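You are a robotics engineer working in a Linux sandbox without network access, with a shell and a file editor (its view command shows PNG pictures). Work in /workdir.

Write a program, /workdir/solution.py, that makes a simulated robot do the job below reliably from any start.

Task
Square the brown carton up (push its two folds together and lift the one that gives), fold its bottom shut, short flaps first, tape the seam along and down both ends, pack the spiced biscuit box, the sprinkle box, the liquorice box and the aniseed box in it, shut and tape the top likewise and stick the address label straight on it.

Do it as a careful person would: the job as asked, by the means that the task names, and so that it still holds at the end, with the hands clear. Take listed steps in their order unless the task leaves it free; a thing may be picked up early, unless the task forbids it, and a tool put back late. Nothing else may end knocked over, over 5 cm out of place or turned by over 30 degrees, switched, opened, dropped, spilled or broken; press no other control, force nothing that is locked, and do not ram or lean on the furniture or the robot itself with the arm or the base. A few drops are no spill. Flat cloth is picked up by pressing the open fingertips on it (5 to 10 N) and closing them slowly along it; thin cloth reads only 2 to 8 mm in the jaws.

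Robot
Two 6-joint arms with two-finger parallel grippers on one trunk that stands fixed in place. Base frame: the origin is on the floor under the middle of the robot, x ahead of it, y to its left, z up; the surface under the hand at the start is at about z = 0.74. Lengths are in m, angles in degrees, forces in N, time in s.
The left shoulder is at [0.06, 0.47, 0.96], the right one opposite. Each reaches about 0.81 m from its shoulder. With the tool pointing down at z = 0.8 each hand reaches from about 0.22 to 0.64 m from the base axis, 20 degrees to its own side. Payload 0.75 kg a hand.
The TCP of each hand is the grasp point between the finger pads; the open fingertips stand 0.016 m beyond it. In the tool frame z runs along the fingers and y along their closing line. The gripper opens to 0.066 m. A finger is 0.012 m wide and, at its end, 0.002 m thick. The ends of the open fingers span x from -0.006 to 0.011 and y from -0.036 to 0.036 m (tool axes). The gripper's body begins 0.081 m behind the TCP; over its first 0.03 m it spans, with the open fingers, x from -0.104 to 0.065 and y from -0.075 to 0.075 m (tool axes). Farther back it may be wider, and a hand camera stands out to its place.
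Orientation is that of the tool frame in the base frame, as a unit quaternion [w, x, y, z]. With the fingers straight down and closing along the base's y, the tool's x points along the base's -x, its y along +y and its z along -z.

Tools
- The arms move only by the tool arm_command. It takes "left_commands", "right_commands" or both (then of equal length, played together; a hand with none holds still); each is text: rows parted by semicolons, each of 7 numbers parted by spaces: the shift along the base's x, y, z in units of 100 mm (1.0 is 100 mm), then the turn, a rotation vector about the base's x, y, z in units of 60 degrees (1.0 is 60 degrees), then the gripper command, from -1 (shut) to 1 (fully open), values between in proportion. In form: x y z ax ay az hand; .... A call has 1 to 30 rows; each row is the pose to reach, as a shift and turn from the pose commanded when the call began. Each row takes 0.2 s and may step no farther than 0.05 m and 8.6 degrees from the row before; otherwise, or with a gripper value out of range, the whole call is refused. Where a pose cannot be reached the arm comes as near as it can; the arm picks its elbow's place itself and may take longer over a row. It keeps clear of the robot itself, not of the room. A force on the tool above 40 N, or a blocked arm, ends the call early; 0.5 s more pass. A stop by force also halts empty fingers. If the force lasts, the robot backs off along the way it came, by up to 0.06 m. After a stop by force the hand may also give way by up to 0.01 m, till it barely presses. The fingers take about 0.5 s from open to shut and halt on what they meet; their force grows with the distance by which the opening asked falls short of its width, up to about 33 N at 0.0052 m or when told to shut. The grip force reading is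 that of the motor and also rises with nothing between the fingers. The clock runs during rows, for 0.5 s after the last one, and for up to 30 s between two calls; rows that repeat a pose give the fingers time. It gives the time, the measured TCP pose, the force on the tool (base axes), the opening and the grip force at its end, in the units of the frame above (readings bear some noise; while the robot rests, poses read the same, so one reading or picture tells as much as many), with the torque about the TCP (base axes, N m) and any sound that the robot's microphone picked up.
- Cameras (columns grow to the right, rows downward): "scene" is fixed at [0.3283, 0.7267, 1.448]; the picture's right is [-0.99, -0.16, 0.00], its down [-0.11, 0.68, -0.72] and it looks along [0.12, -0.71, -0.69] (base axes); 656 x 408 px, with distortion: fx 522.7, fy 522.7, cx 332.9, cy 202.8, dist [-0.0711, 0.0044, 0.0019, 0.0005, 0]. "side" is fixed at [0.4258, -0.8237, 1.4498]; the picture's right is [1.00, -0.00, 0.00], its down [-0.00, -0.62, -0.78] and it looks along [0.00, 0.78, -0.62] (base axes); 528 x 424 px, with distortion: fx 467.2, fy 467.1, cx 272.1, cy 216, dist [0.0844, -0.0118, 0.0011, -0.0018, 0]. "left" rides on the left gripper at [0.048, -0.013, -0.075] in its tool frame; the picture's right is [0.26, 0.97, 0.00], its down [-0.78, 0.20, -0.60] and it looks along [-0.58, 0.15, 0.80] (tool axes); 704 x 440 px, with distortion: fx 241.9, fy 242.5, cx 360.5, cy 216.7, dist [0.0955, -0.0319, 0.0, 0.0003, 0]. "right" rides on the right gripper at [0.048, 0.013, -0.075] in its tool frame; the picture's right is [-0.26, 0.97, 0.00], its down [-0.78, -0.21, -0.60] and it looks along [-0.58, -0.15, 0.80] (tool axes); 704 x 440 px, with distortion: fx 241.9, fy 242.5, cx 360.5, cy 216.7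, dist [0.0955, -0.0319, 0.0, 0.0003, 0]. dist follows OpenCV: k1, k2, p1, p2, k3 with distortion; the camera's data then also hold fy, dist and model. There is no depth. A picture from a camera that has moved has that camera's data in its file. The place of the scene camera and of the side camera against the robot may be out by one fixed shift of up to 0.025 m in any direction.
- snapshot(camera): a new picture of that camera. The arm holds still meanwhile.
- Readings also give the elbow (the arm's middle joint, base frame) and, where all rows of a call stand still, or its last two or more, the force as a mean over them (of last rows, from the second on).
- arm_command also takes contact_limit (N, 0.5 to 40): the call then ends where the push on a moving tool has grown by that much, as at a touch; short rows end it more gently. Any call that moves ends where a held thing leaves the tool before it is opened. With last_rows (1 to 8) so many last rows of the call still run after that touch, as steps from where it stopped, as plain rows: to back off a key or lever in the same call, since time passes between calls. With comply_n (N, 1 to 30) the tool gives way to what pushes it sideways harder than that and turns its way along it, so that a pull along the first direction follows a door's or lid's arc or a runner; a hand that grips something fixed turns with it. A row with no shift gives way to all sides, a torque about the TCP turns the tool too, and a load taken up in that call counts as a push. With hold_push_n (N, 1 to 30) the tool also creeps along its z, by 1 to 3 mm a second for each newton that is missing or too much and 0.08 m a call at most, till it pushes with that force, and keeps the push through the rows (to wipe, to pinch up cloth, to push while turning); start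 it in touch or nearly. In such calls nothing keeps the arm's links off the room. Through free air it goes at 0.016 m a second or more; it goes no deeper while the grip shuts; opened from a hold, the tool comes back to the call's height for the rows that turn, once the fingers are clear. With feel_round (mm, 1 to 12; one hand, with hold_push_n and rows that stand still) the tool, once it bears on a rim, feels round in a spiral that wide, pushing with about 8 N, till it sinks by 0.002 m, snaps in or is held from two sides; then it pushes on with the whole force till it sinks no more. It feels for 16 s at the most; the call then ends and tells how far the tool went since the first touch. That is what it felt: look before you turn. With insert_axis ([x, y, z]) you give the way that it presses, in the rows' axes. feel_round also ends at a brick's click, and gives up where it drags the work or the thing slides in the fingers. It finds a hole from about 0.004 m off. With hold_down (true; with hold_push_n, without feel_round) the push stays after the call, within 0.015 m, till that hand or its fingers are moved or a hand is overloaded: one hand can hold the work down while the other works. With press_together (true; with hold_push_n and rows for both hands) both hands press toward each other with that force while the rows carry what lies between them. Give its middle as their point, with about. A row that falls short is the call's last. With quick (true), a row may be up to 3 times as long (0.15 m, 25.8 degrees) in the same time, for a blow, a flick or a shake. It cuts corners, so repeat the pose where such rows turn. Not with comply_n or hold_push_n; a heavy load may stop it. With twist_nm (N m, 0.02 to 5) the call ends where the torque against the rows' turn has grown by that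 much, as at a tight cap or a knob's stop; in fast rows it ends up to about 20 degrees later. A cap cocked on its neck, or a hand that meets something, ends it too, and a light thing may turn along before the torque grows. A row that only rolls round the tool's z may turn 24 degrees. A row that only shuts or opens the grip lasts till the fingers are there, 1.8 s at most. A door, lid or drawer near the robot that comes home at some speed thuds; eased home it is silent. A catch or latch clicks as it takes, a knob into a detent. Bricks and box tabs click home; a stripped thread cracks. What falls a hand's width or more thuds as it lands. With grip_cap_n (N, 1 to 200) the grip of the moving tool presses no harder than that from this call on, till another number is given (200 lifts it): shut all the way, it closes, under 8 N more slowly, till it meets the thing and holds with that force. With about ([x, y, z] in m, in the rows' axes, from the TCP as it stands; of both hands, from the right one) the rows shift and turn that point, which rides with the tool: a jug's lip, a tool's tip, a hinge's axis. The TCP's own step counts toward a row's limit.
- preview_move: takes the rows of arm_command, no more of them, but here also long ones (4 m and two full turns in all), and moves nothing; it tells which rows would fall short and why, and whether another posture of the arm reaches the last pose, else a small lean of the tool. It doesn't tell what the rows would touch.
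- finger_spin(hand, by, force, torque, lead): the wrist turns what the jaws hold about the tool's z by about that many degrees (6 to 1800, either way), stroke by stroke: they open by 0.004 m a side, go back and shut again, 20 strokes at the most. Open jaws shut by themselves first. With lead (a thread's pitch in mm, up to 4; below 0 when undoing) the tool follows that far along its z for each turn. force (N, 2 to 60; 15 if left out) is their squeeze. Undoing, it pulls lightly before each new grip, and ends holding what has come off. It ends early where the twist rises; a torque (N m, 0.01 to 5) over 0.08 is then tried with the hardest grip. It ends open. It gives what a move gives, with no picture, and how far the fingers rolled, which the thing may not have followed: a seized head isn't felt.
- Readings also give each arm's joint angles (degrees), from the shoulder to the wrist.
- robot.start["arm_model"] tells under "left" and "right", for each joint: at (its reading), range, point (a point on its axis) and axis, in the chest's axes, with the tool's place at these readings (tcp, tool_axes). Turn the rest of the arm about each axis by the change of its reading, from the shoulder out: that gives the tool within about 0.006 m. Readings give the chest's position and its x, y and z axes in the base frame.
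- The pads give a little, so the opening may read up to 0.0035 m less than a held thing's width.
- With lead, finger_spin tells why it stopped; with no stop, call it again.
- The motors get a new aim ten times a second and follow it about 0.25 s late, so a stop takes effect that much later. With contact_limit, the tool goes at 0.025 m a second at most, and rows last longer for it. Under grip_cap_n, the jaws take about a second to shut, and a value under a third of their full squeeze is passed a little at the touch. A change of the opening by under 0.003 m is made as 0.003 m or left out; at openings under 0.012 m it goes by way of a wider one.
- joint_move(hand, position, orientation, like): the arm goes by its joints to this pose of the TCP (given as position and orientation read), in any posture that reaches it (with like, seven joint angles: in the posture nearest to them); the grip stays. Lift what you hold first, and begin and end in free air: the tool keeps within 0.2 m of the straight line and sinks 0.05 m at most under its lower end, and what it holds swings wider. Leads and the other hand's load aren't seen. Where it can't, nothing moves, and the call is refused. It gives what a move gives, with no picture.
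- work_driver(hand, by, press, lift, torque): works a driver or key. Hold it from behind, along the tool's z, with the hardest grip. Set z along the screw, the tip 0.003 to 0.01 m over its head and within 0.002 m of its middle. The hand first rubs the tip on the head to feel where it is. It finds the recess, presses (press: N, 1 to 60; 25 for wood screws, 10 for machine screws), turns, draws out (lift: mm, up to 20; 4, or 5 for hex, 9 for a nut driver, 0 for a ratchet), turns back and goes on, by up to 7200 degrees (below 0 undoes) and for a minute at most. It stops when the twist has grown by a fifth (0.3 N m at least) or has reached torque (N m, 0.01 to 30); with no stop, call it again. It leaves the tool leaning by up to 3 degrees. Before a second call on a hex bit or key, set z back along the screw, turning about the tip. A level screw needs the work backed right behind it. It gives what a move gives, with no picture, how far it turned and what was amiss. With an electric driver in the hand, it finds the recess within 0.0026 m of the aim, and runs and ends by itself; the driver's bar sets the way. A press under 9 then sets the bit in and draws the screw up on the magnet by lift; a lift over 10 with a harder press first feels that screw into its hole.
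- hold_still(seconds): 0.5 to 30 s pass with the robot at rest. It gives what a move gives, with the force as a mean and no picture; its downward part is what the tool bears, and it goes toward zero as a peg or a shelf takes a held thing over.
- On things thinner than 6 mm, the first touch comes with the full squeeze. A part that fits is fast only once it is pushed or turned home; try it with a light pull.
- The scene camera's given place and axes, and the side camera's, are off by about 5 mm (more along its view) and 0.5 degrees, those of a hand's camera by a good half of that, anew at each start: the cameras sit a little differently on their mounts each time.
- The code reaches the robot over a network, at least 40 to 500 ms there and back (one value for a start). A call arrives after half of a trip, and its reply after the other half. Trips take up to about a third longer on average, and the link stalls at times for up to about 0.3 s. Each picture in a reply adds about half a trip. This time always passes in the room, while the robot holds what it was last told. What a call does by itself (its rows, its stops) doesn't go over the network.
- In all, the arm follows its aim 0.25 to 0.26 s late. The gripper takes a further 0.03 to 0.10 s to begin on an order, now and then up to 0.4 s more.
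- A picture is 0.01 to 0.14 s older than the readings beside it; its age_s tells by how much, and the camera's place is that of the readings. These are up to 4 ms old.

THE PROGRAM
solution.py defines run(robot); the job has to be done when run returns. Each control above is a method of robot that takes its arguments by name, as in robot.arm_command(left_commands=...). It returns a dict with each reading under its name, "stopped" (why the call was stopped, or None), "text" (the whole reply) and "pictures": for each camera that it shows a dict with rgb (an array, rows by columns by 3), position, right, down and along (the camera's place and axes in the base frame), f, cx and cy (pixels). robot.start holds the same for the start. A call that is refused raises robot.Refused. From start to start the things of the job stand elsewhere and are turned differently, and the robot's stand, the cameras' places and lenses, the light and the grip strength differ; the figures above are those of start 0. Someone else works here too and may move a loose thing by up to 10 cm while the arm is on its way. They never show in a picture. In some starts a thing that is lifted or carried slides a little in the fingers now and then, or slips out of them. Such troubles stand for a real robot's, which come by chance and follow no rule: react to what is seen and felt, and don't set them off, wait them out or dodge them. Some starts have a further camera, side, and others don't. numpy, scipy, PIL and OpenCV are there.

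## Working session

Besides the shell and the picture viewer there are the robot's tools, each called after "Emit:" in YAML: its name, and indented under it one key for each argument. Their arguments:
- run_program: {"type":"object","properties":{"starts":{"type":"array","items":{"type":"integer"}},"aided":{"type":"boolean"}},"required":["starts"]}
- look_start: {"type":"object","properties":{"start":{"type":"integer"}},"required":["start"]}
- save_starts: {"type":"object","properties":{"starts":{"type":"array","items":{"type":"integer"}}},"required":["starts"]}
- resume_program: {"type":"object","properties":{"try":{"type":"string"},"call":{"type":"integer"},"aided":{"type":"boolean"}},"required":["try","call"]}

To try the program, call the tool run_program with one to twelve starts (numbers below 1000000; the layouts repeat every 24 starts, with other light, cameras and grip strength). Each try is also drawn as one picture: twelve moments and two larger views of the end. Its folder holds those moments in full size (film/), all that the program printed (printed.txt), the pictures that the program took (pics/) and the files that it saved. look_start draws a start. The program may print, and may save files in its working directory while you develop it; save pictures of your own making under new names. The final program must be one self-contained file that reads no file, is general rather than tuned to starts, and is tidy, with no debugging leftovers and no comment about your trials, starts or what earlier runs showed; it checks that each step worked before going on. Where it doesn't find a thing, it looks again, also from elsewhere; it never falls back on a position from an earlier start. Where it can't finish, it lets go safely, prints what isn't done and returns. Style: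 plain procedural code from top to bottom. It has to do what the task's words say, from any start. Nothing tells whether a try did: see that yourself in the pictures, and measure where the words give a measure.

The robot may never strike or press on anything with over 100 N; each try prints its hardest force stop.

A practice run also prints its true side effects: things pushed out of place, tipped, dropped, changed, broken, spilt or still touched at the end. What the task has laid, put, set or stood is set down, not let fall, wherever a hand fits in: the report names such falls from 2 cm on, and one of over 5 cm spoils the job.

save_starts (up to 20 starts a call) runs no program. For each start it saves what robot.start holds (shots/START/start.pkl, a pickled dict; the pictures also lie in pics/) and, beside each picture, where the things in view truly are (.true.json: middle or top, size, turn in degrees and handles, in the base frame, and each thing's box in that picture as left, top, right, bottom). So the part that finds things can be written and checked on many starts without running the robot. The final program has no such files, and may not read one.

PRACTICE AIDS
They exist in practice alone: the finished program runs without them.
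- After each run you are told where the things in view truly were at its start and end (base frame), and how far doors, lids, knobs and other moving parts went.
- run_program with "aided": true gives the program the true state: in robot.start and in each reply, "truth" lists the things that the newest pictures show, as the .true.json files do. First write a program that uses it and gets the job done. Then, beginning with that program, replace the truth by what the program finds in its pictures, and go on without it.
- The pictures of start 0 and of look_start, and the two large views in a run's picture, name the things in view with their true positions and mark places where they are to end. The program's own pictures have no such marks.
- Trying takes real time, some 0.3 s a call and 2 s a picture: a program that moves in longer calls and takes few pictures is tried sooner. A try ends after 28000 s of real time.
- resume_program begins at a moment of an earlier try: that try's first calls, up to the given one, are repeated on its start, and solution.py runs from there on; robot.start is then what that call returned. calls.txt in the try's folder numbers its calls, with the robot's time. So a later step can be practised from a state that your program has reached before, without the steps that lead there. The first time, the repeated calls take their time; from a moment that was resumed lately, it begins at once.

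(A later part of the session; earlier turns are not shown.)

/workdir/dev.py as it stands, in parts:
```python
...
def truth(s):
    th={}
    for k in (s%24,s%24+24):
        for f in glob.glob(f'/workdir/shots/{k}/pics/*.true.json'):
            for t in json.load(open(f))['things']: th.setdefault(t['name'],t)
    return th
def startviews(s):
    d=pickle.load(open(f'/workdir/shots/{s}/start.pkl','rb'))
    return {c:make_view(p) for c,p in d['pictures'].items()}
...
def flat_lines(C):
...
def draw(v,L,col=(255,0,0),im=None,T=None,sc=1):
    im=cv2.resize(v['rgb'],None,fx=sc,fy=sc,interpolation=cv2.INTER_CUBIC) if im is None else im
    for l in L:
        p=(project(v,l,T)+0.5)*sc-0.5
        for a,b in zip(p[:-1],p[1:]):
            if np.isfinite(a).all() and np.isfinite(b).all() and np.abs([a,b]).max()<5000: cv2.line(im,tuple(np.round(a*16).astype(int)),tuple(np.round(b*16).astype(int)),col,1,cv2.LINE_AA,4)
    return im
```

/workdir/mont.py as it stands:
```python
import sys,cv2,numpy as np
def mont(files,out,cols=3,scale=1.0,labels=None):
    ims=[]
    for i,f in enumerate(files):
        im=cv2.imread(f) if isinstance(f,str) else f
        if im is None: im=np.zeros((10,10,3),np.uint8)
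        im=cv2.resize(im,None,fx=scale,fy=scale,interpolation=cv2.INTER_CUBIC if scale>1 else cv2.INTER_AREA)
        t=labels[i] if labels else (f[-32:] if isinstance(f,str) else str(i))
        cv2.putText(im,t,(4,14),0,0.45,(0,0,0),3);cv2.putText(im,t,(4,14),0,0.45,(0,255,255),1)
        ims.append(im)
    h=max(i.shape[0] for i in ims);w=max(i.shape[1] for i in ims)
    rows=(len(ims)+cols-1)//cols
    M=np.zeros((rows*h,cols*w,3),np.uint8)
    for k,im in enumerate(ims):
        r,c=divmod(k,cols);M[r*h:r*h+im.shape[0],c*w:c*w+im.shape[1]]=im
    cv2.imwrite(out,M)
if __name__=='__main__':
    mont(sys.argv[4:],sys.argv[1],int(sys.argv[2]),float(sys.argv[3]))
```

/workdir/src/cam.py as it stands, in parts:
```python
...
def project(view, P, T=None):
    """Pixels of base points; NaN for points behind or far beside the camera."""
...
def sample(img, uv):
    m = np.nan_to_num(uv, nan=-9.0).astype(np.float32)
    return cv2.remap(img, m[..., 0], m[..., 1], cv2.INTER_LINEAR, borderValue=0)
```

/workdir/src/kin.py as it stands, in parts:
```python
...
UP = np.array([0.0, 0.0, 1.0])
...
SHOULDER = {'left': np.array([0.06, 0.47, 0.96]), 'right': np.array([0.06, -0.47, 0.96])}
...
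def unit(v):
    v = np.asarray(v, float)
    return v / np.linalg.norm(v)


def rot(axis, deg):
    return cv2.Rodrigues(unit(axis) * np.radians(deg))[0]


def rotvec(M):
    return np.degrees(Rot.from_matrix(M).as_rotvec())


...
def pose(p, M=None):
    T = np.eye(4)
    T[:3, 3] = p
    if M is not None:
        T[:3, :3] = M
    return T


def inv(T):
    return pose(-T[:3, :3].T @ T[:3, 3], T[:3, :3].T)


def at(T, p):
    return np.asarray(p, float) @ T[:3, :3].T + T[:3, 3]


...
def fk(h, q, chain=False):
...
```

View /workdir/v/a.png

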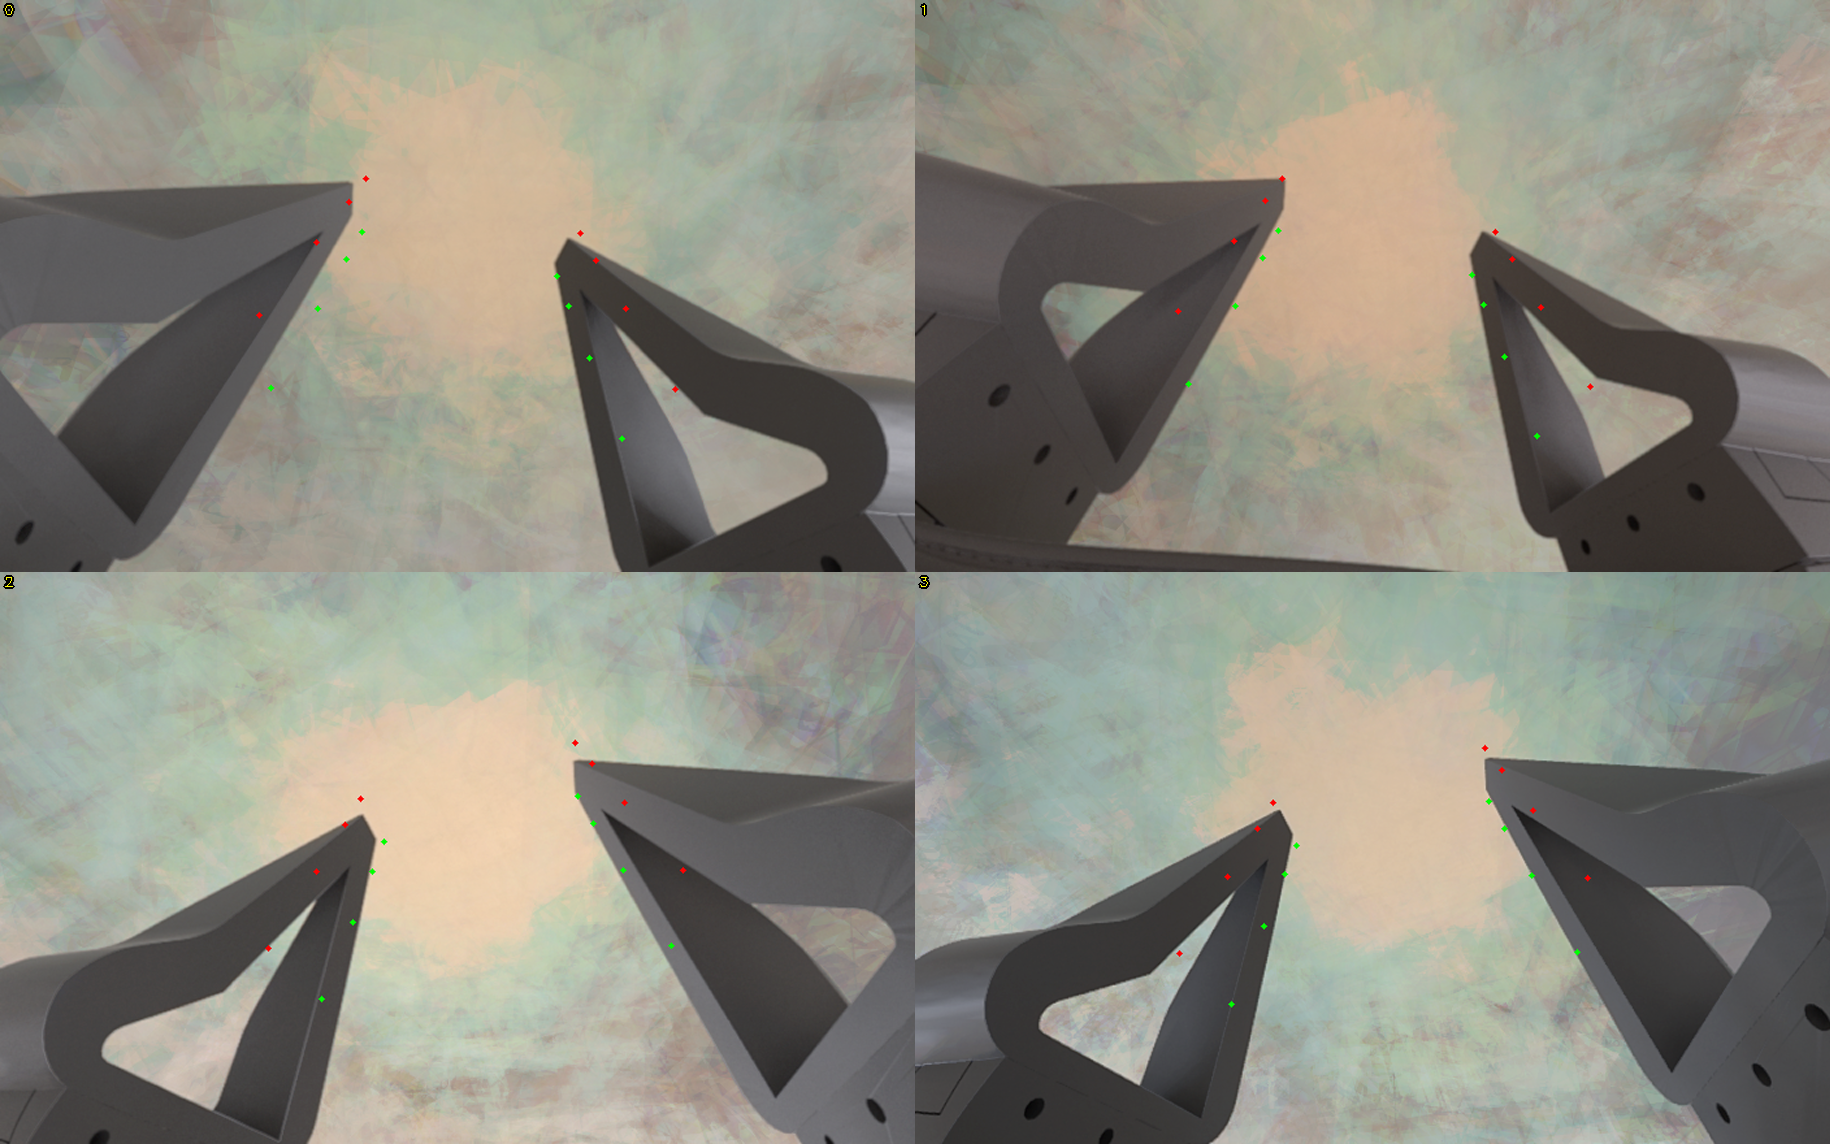

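```bash
cd /workdir; cat > cal1.py <<'E'
from dev import *
from scipy.optimize import least_squares
from scipy.ndimage import gaussian_filter1d
def outline():
    E=[]
    def seg(a,b,inw,n=None):
        a,b=np.array(a,float),np.array(b,float);n=max(3,int(np.linalg.norm(b-a)/0.006))
        for s in np.linspace(0.08,0.92,n): E.append([a+(b-a)*s,unit(b-a),np.array(inw,float)])
    zA,zD=0.007,0.0132
    for s in (1,-1):
        seg([s*0.1335,0.117,zA],[s*0.1335,-0.047,zD],[-s,0,0]);seg([s*0.1375,-0.053,zD],[s*0.1375,-0.287,zD],[-s,0,0])
        seg([s*0.055,0.117,zA],[s*0.134,0.117,zA],[0,-1,0]);seg([s*0.055,-0.287,zD],[s*0.138,-0.287,zD],[0,1,0])
    seg([-0.05,0.12,zA],[0.05,0.12,zA],[0,-1,0]);seg([-0.05,-0.29,zD],[0.05,-0.29,zD],[0,1,0])
    return np.array(E)
def upd(T,x): return T@pose(x[:3],cv2.Rodrigues(np.array(x[3:6]))[0])
def fit(v,C,mask):
    E=outline();P=at(C,E[:,0]);Q=at(C,E[:,0]+E[:,1]*0.002);I=at(C,E[:,0]+E[:,2]*0.002)
    f=v['rgb'].astype(np.float32);field=np.clip(f[...,0]-f[...,2]+f[...,0]-f[...,1],0,None);field=cv2.GaussianBlur(field,(0,0),0.7)
    T=v['T'].copy()
    for reach in (45,30,16,8,4,3):
        p=project(v,P,T);t=project(v,Q,T)-p;n=np.stack([-t[:,1],t[:,0]],1);n/=np.linalg.norm(n,axis=1)[:,None];n*=np.sign(((project(v,I,T)-p)*n).sum(1))[:,None]
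        s=np.arange(-reach-3,reach+3.01,0.5);uv=p[:,None]+n[:,None]*s[None,:,None]
        prof=sample(field,uv);ok=sample(mask,uv)>0.99
        g=gaussian_filter1d(prof,1.5 if reach<10 else 4,axis=1,order=1)*cv2.erode(ok.astype('uint8'),np.ones((1,13)))
        k=g.argmax(1);good=(g.max(1)>(3 if reach<10 else 1.5))&np.isfinite(p).all(1)
        tgt=uv[np.arange(len(k)),k][good];N=n[good]
        def res(x):
            T1=upd(T,x);D=inv(v['T'])@T1
            return np.r_[np.nan_to_num(((project(v,P[good],T1)-tgt)*N).sum(1)),D[:3,3]/0.05,rotvec(D[:3,:3])/10]
        r=least_squares(res,np.zeros(6),loss='cauchy',f_scale=max(reach/6,0.5),x_scale=[.01]*3+[.05]*3);T=upd(T,r.x)
    e=np.abs(r.fun[:-6]);cov=np.linalg.inv(r.jac.T@r.jac)
    return T,(e<1).sum(),np.median(e),np.sqrt(np.diag(cov)),cov
if __name__=='__main__':
  for s in (18,10,3):
    D=pickle.load(open(f'runs/018_start{s}/cal.pkl','rb'));ims=[]
    for h in ('left','right'):
        A=np.array([d['v']['rgb'] for d in D['data'] if d['h']==h]).astype(float)
        m=np.median(A,0).max(2)>95; m=cv2.morphologyEx(m.astype('uint8'),cv2.MORPH_OPEN,np.ones((35,35)));m=cv2.erode(m,np.ones((7,7))).astype(np.float32)
        for d in D['data']:
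            if d['h']!=h: continue
            d['Tc'],d['n'],d['e'],d['sd'],d['cov']=fit(d['v'],D['C'],m)
            ims.append(draw(d['v'],flat_lines(D['C']),T=d['Tc'])[:,:,::-1].copy())
    for d in D['data']: d['v'].pop('rgb')
    pickle.dump(D,open(f'v/cal{s}.pkl','wb'))
    print(s,[(d['n'],round(d['e'],1)) for d in D['data']][::6])
    if s==18:
        mont(ims[::6],'v/a.png',4,0.68)
        for d in D['data'][36::2]:
            Tt=d['Tc']@inv(inv(d['T'])@d['v']['T'])
            print(d['q'].round().astype(int),d['n'],((Tt-d['T'])[:3,3]*1000).round().astype(int),rotvec(d['T'][:3,:3].T@Tt[:3,:3]).round(1),(d['sd'][:3]*1000).round(1))
E
python3 cal1.py
```

```text
18 [(np.int64(166), np.float64(0.2)), (np.int64(170), np.float64(0.0)), (np.int64(145), np.float64(0.1)), (np.int64(148), np.float64(0.1)), (np.int64(119), np.float64(0.0)), (np.int64(155), np.float64(0.2)), (np.int64(57), np.float64(0.3)), (np.int64(189), np.float64(0.0)), (np.int64(114), np.float64(0.0)), (np.int64(59), np.float64(0.3)), (np.int64(163), np.float64(0.0)), (np.int64(162), np.float64(0.1))]
[ 48   4 107  -4  59 -50] 57 [ -34   61 -120] [21.9 -0.4 -1. ] [3.4 4.8 9.7]
[61 23 77  3 66 67] 144 [-8  8  3] [-3.4  0.7  1.3] [1.6 1.1 0.4]
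[60 41 56  0 85 69] 147 [-8  6  0] [-3.9  1.4  0.4] [1.2 0.9 0.3]
[14 21 82 51 77 57] 189 [ 4  1 11] [-4.1  0.2  0.4] [1.9 1.7 0.7]
[ 51   0 125   8  32  56] 146 [-3  6  5] [-3.  -0.8  2.4] [2.3 0.7 1. ]
[ 39   0 107  -2  76 -51] 174 [-6  9  1] [ 0.2 -3.9  1.2] [1.3 1.6 0.9]
[ 68   1 125 -75  60 -48] 114 [-10   1  -7] [-1.  -3.2  1.5] [18.7 26.  11.1]
[ 61 -15 128 -41  67 -34] 172 [-14   7  -6] [-1.  -2.9  1.8] [2.  1.5 1.2]
[ 47   9 115 -62  33 -62] 140 [-12   1  -2] [ 1.3 -1.2  2.5] [2.1 2.2 0.3]
[ 48  14  76  -2  87 -51] 59 [ -84   58 -165] [29.5  0.3 -1.5] [ 5.2  4.6 11. ]
[ 19   6 106   9  82 -33] 142 [-3  6  2] [-0.9 -4.2  0.6] [1.4 3.1 1.5]
[ 33  14  78 -12 105 -44] 100 [ -96   17 -103] [20.4 -9.6  5.7] [2.  3.2 2.3]
[ 25  12  93  -1  76 -62] 163 [-4  5  2] [ 1.2 -3.8  1. ] [1.6 1.2 0.5]
[ 61  17 106 -50  61 -33] 141 [-12   3  -7] [-1.1 -2.7  1.9] [1.7 1.  0.4]
[ 55  10 109 -34  59  -1] 145 [-10   6  -3] [-2.2 -2.2  1.8] [1.1 1.8 0.3]
[ 43 -14 117  20  60   7] 162 [-5  6  6] [-2.8 -3.1  1.4] [3.1 1.8 0.7]
[ 61  17  87  -5  78 -17] 150 [-10   9  -2] [-1.7 -3.6  1.2] [0.8 2.  0.6]
[ 56   3 115   5  41   5] 141 [-5  7  4] [-1.8 -2.9  2.4] [1.6 1.8 0.4]
10 [(np.int64(153), np.float64(0.0)), (np.int64(95), np.float64(0.0)), (np.int64(144), np.float64(0.1)), (np.int64(117), np.float64(0.1)), (np.int64(138), np.float64(0.0)), (np.int64(89), np.float64(0.0)), (np.int64(156), np.float64(0.0)), (np.int64(172), np.float64(0.0)), (np.int64(181), np.float64(0.0)), (np.int64(150), np.float64(0.0)), (np.int64(135), np.float64(0.0)), (np.int64(128), np.float64(0.0))]
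3 [(np.int64(165), np.float64(0.0)), (np.int64(166), np.float64(0.0)), (np.int64(155), np.float64(0.1)), (np.int64(169), np.float64(0.4)), (np.int64(182), np.float64(0.1)), (np.int64(161), np.float64(0.0)), (np.int64(153), np.float64(0.0)), (np.int64(105), np.float64(0.1)), (np.int64(114), np.float64(0.0)), (np.int64(123), np.float64(0.0)), (np.int64(91), np.float64(0.0)), (np.int64(103), np.float64(0.0))]
```

View /workdir/v/a.png

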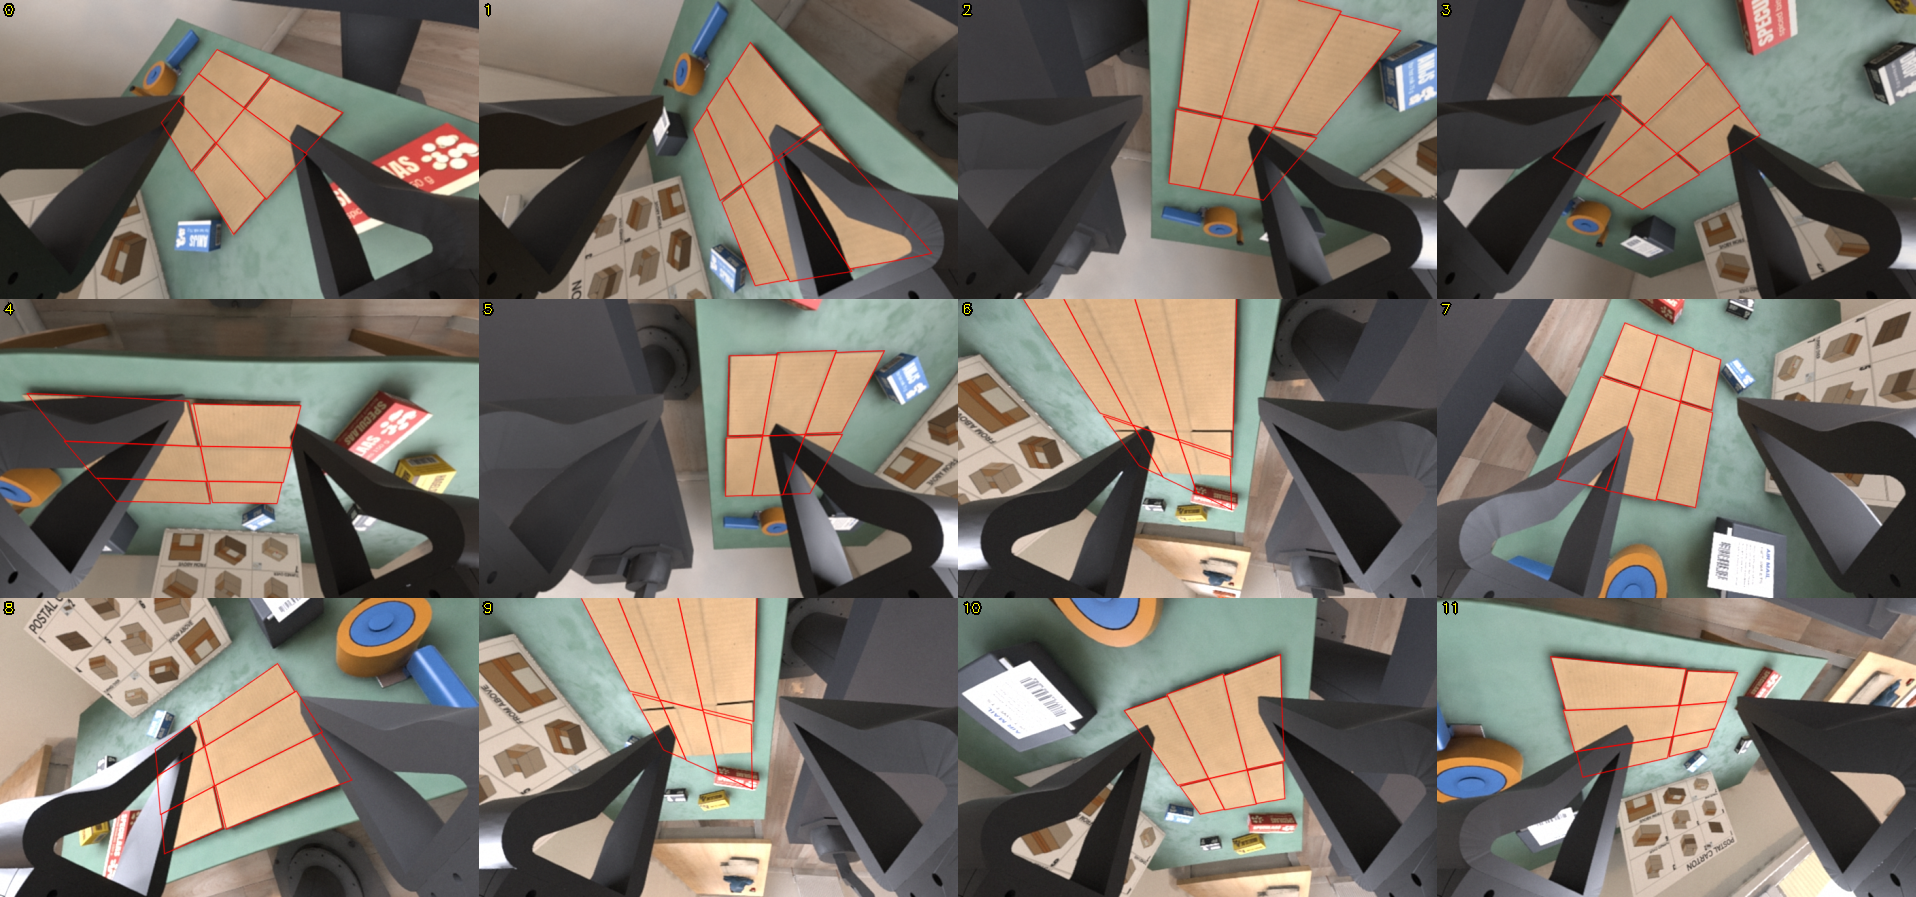

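```bash
cd /workdir; cat > cal2.py <<'E'
from dev import *
from scipy.optimize import least_squares
def upd(T,x): return T@pose(x[:3],cv2.Rodrigues(np.array(x[3:6]))[0])
MASS=[('elbow',0.8),('fore',0.7),('wrist',0.5),('hand',0.85)]
def torques(h,q,com=np.array([-0.012,0,-0.105])):
    def U(q):
        T,e,w=fk(h,q,True); return 9.81*(0.8*(e[2]*0.7+SHOULDER[h][2]*0.3)+0.75*(e[2]+w[2])/2+0.08*w[2]+0.95*at(T,com)[2])
    u=U(q); return -np.array([U(q+d)-u for d in np.eye(6)*0.01])/np.radians(0.01)
def load():
    G={}
    for s in (18,10,3):
        D=pickle.load(open(f'v/cal{s}.pkl','rb'))
        for h in ('left','right'):
            L=[]
            for d in D['data']:
                if d['h']!=h: continue
                d['M']=inv(d['T'])@d['v']['T']
                E=inv(d['v']['T'])@d['Tc']
                if d['n']<90 or np.linalg.norm(E[:3,3])>0.03 or d['sd'][:3].max()>0.006: continue
                d['W']=np.linalg.cholesky(np.linalg.inv(d['cov']*0.3+np.diag([0.0007]*3+[0.002]*3)**2)).T
                d['tau']=torques(h,d['q']);L.append(d)
            G[s,h]=L
    return G
def resid(d,dq,m):
    T=upd(fk(d['h'],d['q']+dq)@d['M'],m);E=inv(d['Tc'])@T
    return np.r_[E[:3,3],np.radians(rotvec(E[:3,:3]))],T
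def tiperr(d,T): 
    t=inv(d['M'])[:3,3]; return (at(T,t)-at(d['Tc'],t))*1000
if __name__=='__main__':
  G=load()
  models={'off':(6,lambda d,x:x),'off+comp':(11,lambda d,x:x[:6]+np.r_[0,x[6:11]*d['tau'][1:]]),
   'off+play':(11,lambda d,x:x[:6]+np.r_[0,x[6:11]*np.tanh(d['tau'][1:]/0.05)]),
   'off+comp+dir':(17,lambda d,x:x[:6]+np.r_[0,x[6:11]*d['tau'][1:]]+x[11:]*d['dq'])}
  for name,(n,f) in models.items():
    print(name)
    for k,L in G.items():
        r=least_squares(lambda x:np.concatenate([d['W']@resid(d,f(d,x[6:]),x[:6])[0] for d in L]+[x[:3]/0.005,x[3:6]/0.008,x[6:]/5]),np.zeros(6+n),loss='soft_l1',x_scale=[.001]*3+[.005]*3+[.3]*n)
        x=r.x;e=np.array([tiperr(d,resid(d,f(d,x[6:]),x[:6])[1]) for d in L]);a=np.array([np.degrees(resid(d,f(d,x[6:]),x[:6])[0][3:]) for d in L])
        print(k,len(L),'cost%.0f'%r.cost,'tip',np.sqrt((e**2).mean(0)).round(1),'ang',np.sqrt((a**2).mean(0)).round(2),'m',(x[:3]*1000).round(1),np.degrees(x[3:6]).round(1),x[6:].round(1))
E
python3 cal2.py
```

```text
off
(18, 'left') 33 cost154 tip [3.7 2.9 1.7] ang [0.5  0.44 0.4 ] m [4.3 0.5 1.7] [-0.1  0.1  0. ] [-1.4 -0.4  0.3  3.2  0.6  1. ]
(18, 'right') 28 cost247 tip [3.3 3.  1.9] ang [0.52 0.43 0.2 ] m [ 1.5 -1.8 -3.3] [-0.5  0.2  0.3] [-0.2 -0.6  0.8  2.7 -2.6  0. ]
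(10, 'left') 29 cost155 tip [3.8 2.2 1.6] ang [0.6  0.51 0.24] m [ 2.1  4.2 -4.5] [-0.2 -0.2 -0.2] [-0.1 -0.2 -0.2 -0.   0.8  5.5]
(10, 'right') 34 cost186 tip [2.  2.5 1.8] ang [0.43 0.32 0.19] m [ 0.7  1.7 -5.3] [0.1 0.3 0.3] [ 0.6  0.8 -1.1 -0.8  0.3  7.5]
(3, 'left') 28 cost142 tip [2.1 3.  1.7] ang [0.49 0.44 0.27] m [2.6 3.2 2.3] [-0.1 -0.1 -0.2] [ 0.2 -0.3 -0.1  0.6 -1.1  1.9]
(3, 'right') 20 cost188 tip [3.6 6.9 2.8] ang [0.87 0.73 0.2 ] m [0.1 1.5 6.2] [0.1 0.2 0.2] [ 0.8  0.2 -0.9 -2.1  1.8  3.2]
off+comp
(18, 'left') 33 cost152 tip [3.7 2.9 1.7] ang [0.5  0.44 0.41] m [4.3 0.7 1.5] [-0.1  0.1  0. ] [-1.4 -0.4 -0.1  3.2  0.7  1.  -0.   0.1  0.1 -0.4  0. ]
(18, 'right') 28 cost216 tip [2.9 3.  1.2] ang [0.55 0.43 0.2 ] m [ 0.9 -1.6 -3.2] [-0.4  0.1  0.2] [-0.1 -1.2  1.9  2.7 -2.7  0.1  0.1 -0.2  0.1 -0.8 -5.6]
(10, 'left') 29 cost149 tip [3.8 2.2 1.5] ang [0.6  0.53 0.22] m [ 2.1  4.  -4.5] [-0.2 -0.2 -0.2] [-0.1 -0.1  0.9  0.   0.9  5.4 -0.  -0.3  0.2  0.3 -1.1]
(10, 'right') 34 cost183 tip [2.  2.5 1.8] ang [0.42 0.33 0.2 ] m [ 0.7  1.6 -5.8] [0.  0.3 0.3] [ 0.6  1.2 -0.4 -0.9  0.4  7.5 -0.  -0.2 -0.1 -0.  -0.1]
(3, 'left') 28 cost134 tip [2.1 3.  1.6] ang [0.5  0.42 0.25] m [2.6 2.9 2.5] [-0.1 -0.1 -0.2] [ 0.2 -0.3  0.6  0.6 -1.1  1.9 -0.  -0.2  0.2 -0.  -2. ]
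(3, 'right') 20 cost176 tip [3.5 6.7 3. ] ang [0.89 0.76 0.19] m [0.  0.8 5.9] [-0.   0.3  0.3] [ 0.8  0.8 -0.7 -2.2  2.1  3.1 -0.1 -0.1  0.   0.4  4.4]
off+play
(18, 'left') 33 cost152 tip [3.7 3.  1.7] ang [0.5  0.44 0.4 ] m [4.2 0.7 1.6] [-0.1  0.1  0. ] [-1.4 -0.2  0.1  3.2  0.7  1.  -0.2  0.1  0.  -0.1  0. ]
(18, 'right') 28 cost229 tip [3.  2.9 1.7] ang [0.57 0.4  0.19] m [ 1.3 -1.4 -4.3] [-0.4  0.1  0.2] [-0.1 -0.2  0.5  2.7 -2.7  0.1 -0.2  0.5  0.  -0.2 -0.4]
(10, 'left') 29 cost152 tip [3.8 2.1 1.6] ang [0.6  0.52 0.22] m [ 2.2  4.2 -4.6] [-0.2 -0.2 -0.2] [-0.1 -0.1 -0.1 -0.   0.8  5.5 -0.1 -0.1  0.  -0.  -0.1]
(10, 'right') 34 cost186 tip [2.  2.5 1.8] ang [0.44 0.32 0.19] m [ 0.8  1.7 -5.4] [0.1 0.3 0.3] [ 0.6  0.4 -0.6 -0.8  0.3  7.5  0.4 -0.6 -0.   0.   0. ]
(3, 'left') 28 cost135 tip [2.1 3.  1.7] ang [0.5  0.41 0.24] m [2.7 3.  2. ] [-0.2 -0.2 -0.2] [ 0.2 -0.2 -0.   0.5 -1.1  1.9 -0.2 -0.   0.  -0.1 -0.2]
(3, 'right') 20 cost180 tip [3.6 6.9 3. ] ang [0.87 0.76 0.18] m [-0.1  1.6  6.8] [0.1 0.2 0.2] [ 0.8  0.1 -0.5 -2.1  2.   3.   0.1 -0.5  0.   0.2  0.4]
off+comp+dir
(18, 'left') 33 cost150 tip [3.7 2.9 1.6] ang [0.49 0.44 0.4 ] m [4.3 0.6 1.5] [-0.1  0.1  0. ] [-1.4 -0.5  0.2  3.2  0.6  1.   0.   0.   0.  -0.3  0.6  0.  -0.  -0.  -0.   0.  -0. ]
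(18, 'right') 28 cost215 tip [2.8 2.8 1.3] ang [0.55 0.43 0.22] m [ 0.8 -1.5 -3. ] [-0.4  0.1  0.2] [-0.1 -1.2  2.   2.7 -2.6  0.1  0.1 -0.2  0.1 -0.7 -6.1  0.   0.   0.  -0.   0.   0. ]
(10, 'left') 29 cost144 tip [3.7 2.1 1.5] ang [0.6  0.53 0.22] m [ 2.2  4.2 -4.7] [-0.2 -0.2 -0.2] [-0.1 -0.1  0.7  0.   0.8  5.4 -0.  -0.2  0.2  0.2 -0.6 -0.  -0.  -0.   0.  -0.  -0.1]
(10, 'right') 34 cost178 tip [2.  2.5 1.8] ang [0.42 0.33 0.18] m [ 0.8  1.8 -6.3] [0.  0.3 0.3] [ 0.6  1.2 -0.7 -0.9  0.3  7.5 -0.  -0.1 -0.1 -0.3 -0.6 -0.  -0.   0.   0.  -0.1  0. ]
(3, 'left') 28 cost131 tip [2.1 3.  1.6] ang [0.5  0.42 0.25] m [2.5 2.9 2.2] [-0.1 -0.2 -0.2] [ 0.2 -0.   0.6  0.6 -1.1  1.9 -0.  -0.2  0.3 -0.  -2.6 -0.   0.  -0.   0.  -0.   0.1]
(3, 'right') 20 cost173 tip [3.1 6.8 2.9] ang [0.91 0.77 0.19] m [0.  1.  5.9] [0.  0.3 0.2] [ 0.8  0.8 -1.1 -2.2  2.1  3.  -0.1 -0.1  0.1  0.2  4.8 -0.   0.1  0.2  0.   0.1 -0. ]
```

```bash
cd /workdir; python3 - <<'E'
from dev import *
ims=[];R=[]
for s in range(40):
    th=truth(s);c=th['brown carton'];C=pose([*c['centre'][:2],0.74],rot(UP,c['yaw']+90))
    V=startviews(s)
    X,Y=np.meshgrid(np.linspace(-0.1,0.1,12),np.linspace(-0.25,0.08,20))
    for cam,v in V.items():
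        p=sample(v['rgb'],project(v,at(C,np.stack([X,Y,0*X+0.012],-1)))).reshape(-1,3).astype(float)
        p=p[(p[:,0]>p[:,1]*1.06)&(p.sum(1)>150)]
        f=v['rgb'].reshape(-1,3).astype(float);g=f[(f[:,1]>f[:,0]*1.05)&(f[:,1]>f[:,2]*0.95)&(f[:,1]>40)]
        if len(p)>30 and len(g)>100: R.append([s,cam in('left','right'),*np.median(p,0),*np.median(g,0)])
    if s<24: ims.append(V['left']['rgb'][:,:,::-1].copy() if s%2 else V['scene']['rgb'][:,:,::-1].copy())
R=np.array(R)
for k in (0,1):
    r=R[R[:,1]==k]
    for n,c in (('carton',r[:,2:5]),('table',r[:,5:8])):
        print(k,n,'R',np.percentile(c[:,0],[0,10,50,90,100]),'lnR/G',np.percentile(np.log(c[:,0]/c[:,1]),[0,10,50,90,100]).round(2),'lnG/B',np.percentile(np.log(c[:,1]/c[:,2]),[0,10,50,90,100]).round(2))
mont(ims,'v/a.png',6,0.45)
E
```

```text
0 carton R [114.   124.   149.   185.85 204.  ] lnR/G [0.13 0.2  0.24 0.29 0.34] lnG/B [0.23 0.27 0.33 0.38 0.44]
0 table R [ 58.   64.   79.   99.2 135. ] lnR/G [-0.26 -0.19 -0.15 -0.1  -0.06] lnG/B [0.04 0.09 0.17 0.24 0.31]
1 carton R [110.  134.  163.5 204.5 241. ] lnR/G [0.15 0.21 0.25 0.28 0.38] lnG/B [0.22 0.27 0.34 0.39 0.44]
1 table R [ 66.  75.  94. 133. 163.] lnR/G [-0.27 -0.2  -0.16 -0.12 -0.1 ] lnG/B [0.01 0.08 0.15 0.2  0.26]
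```

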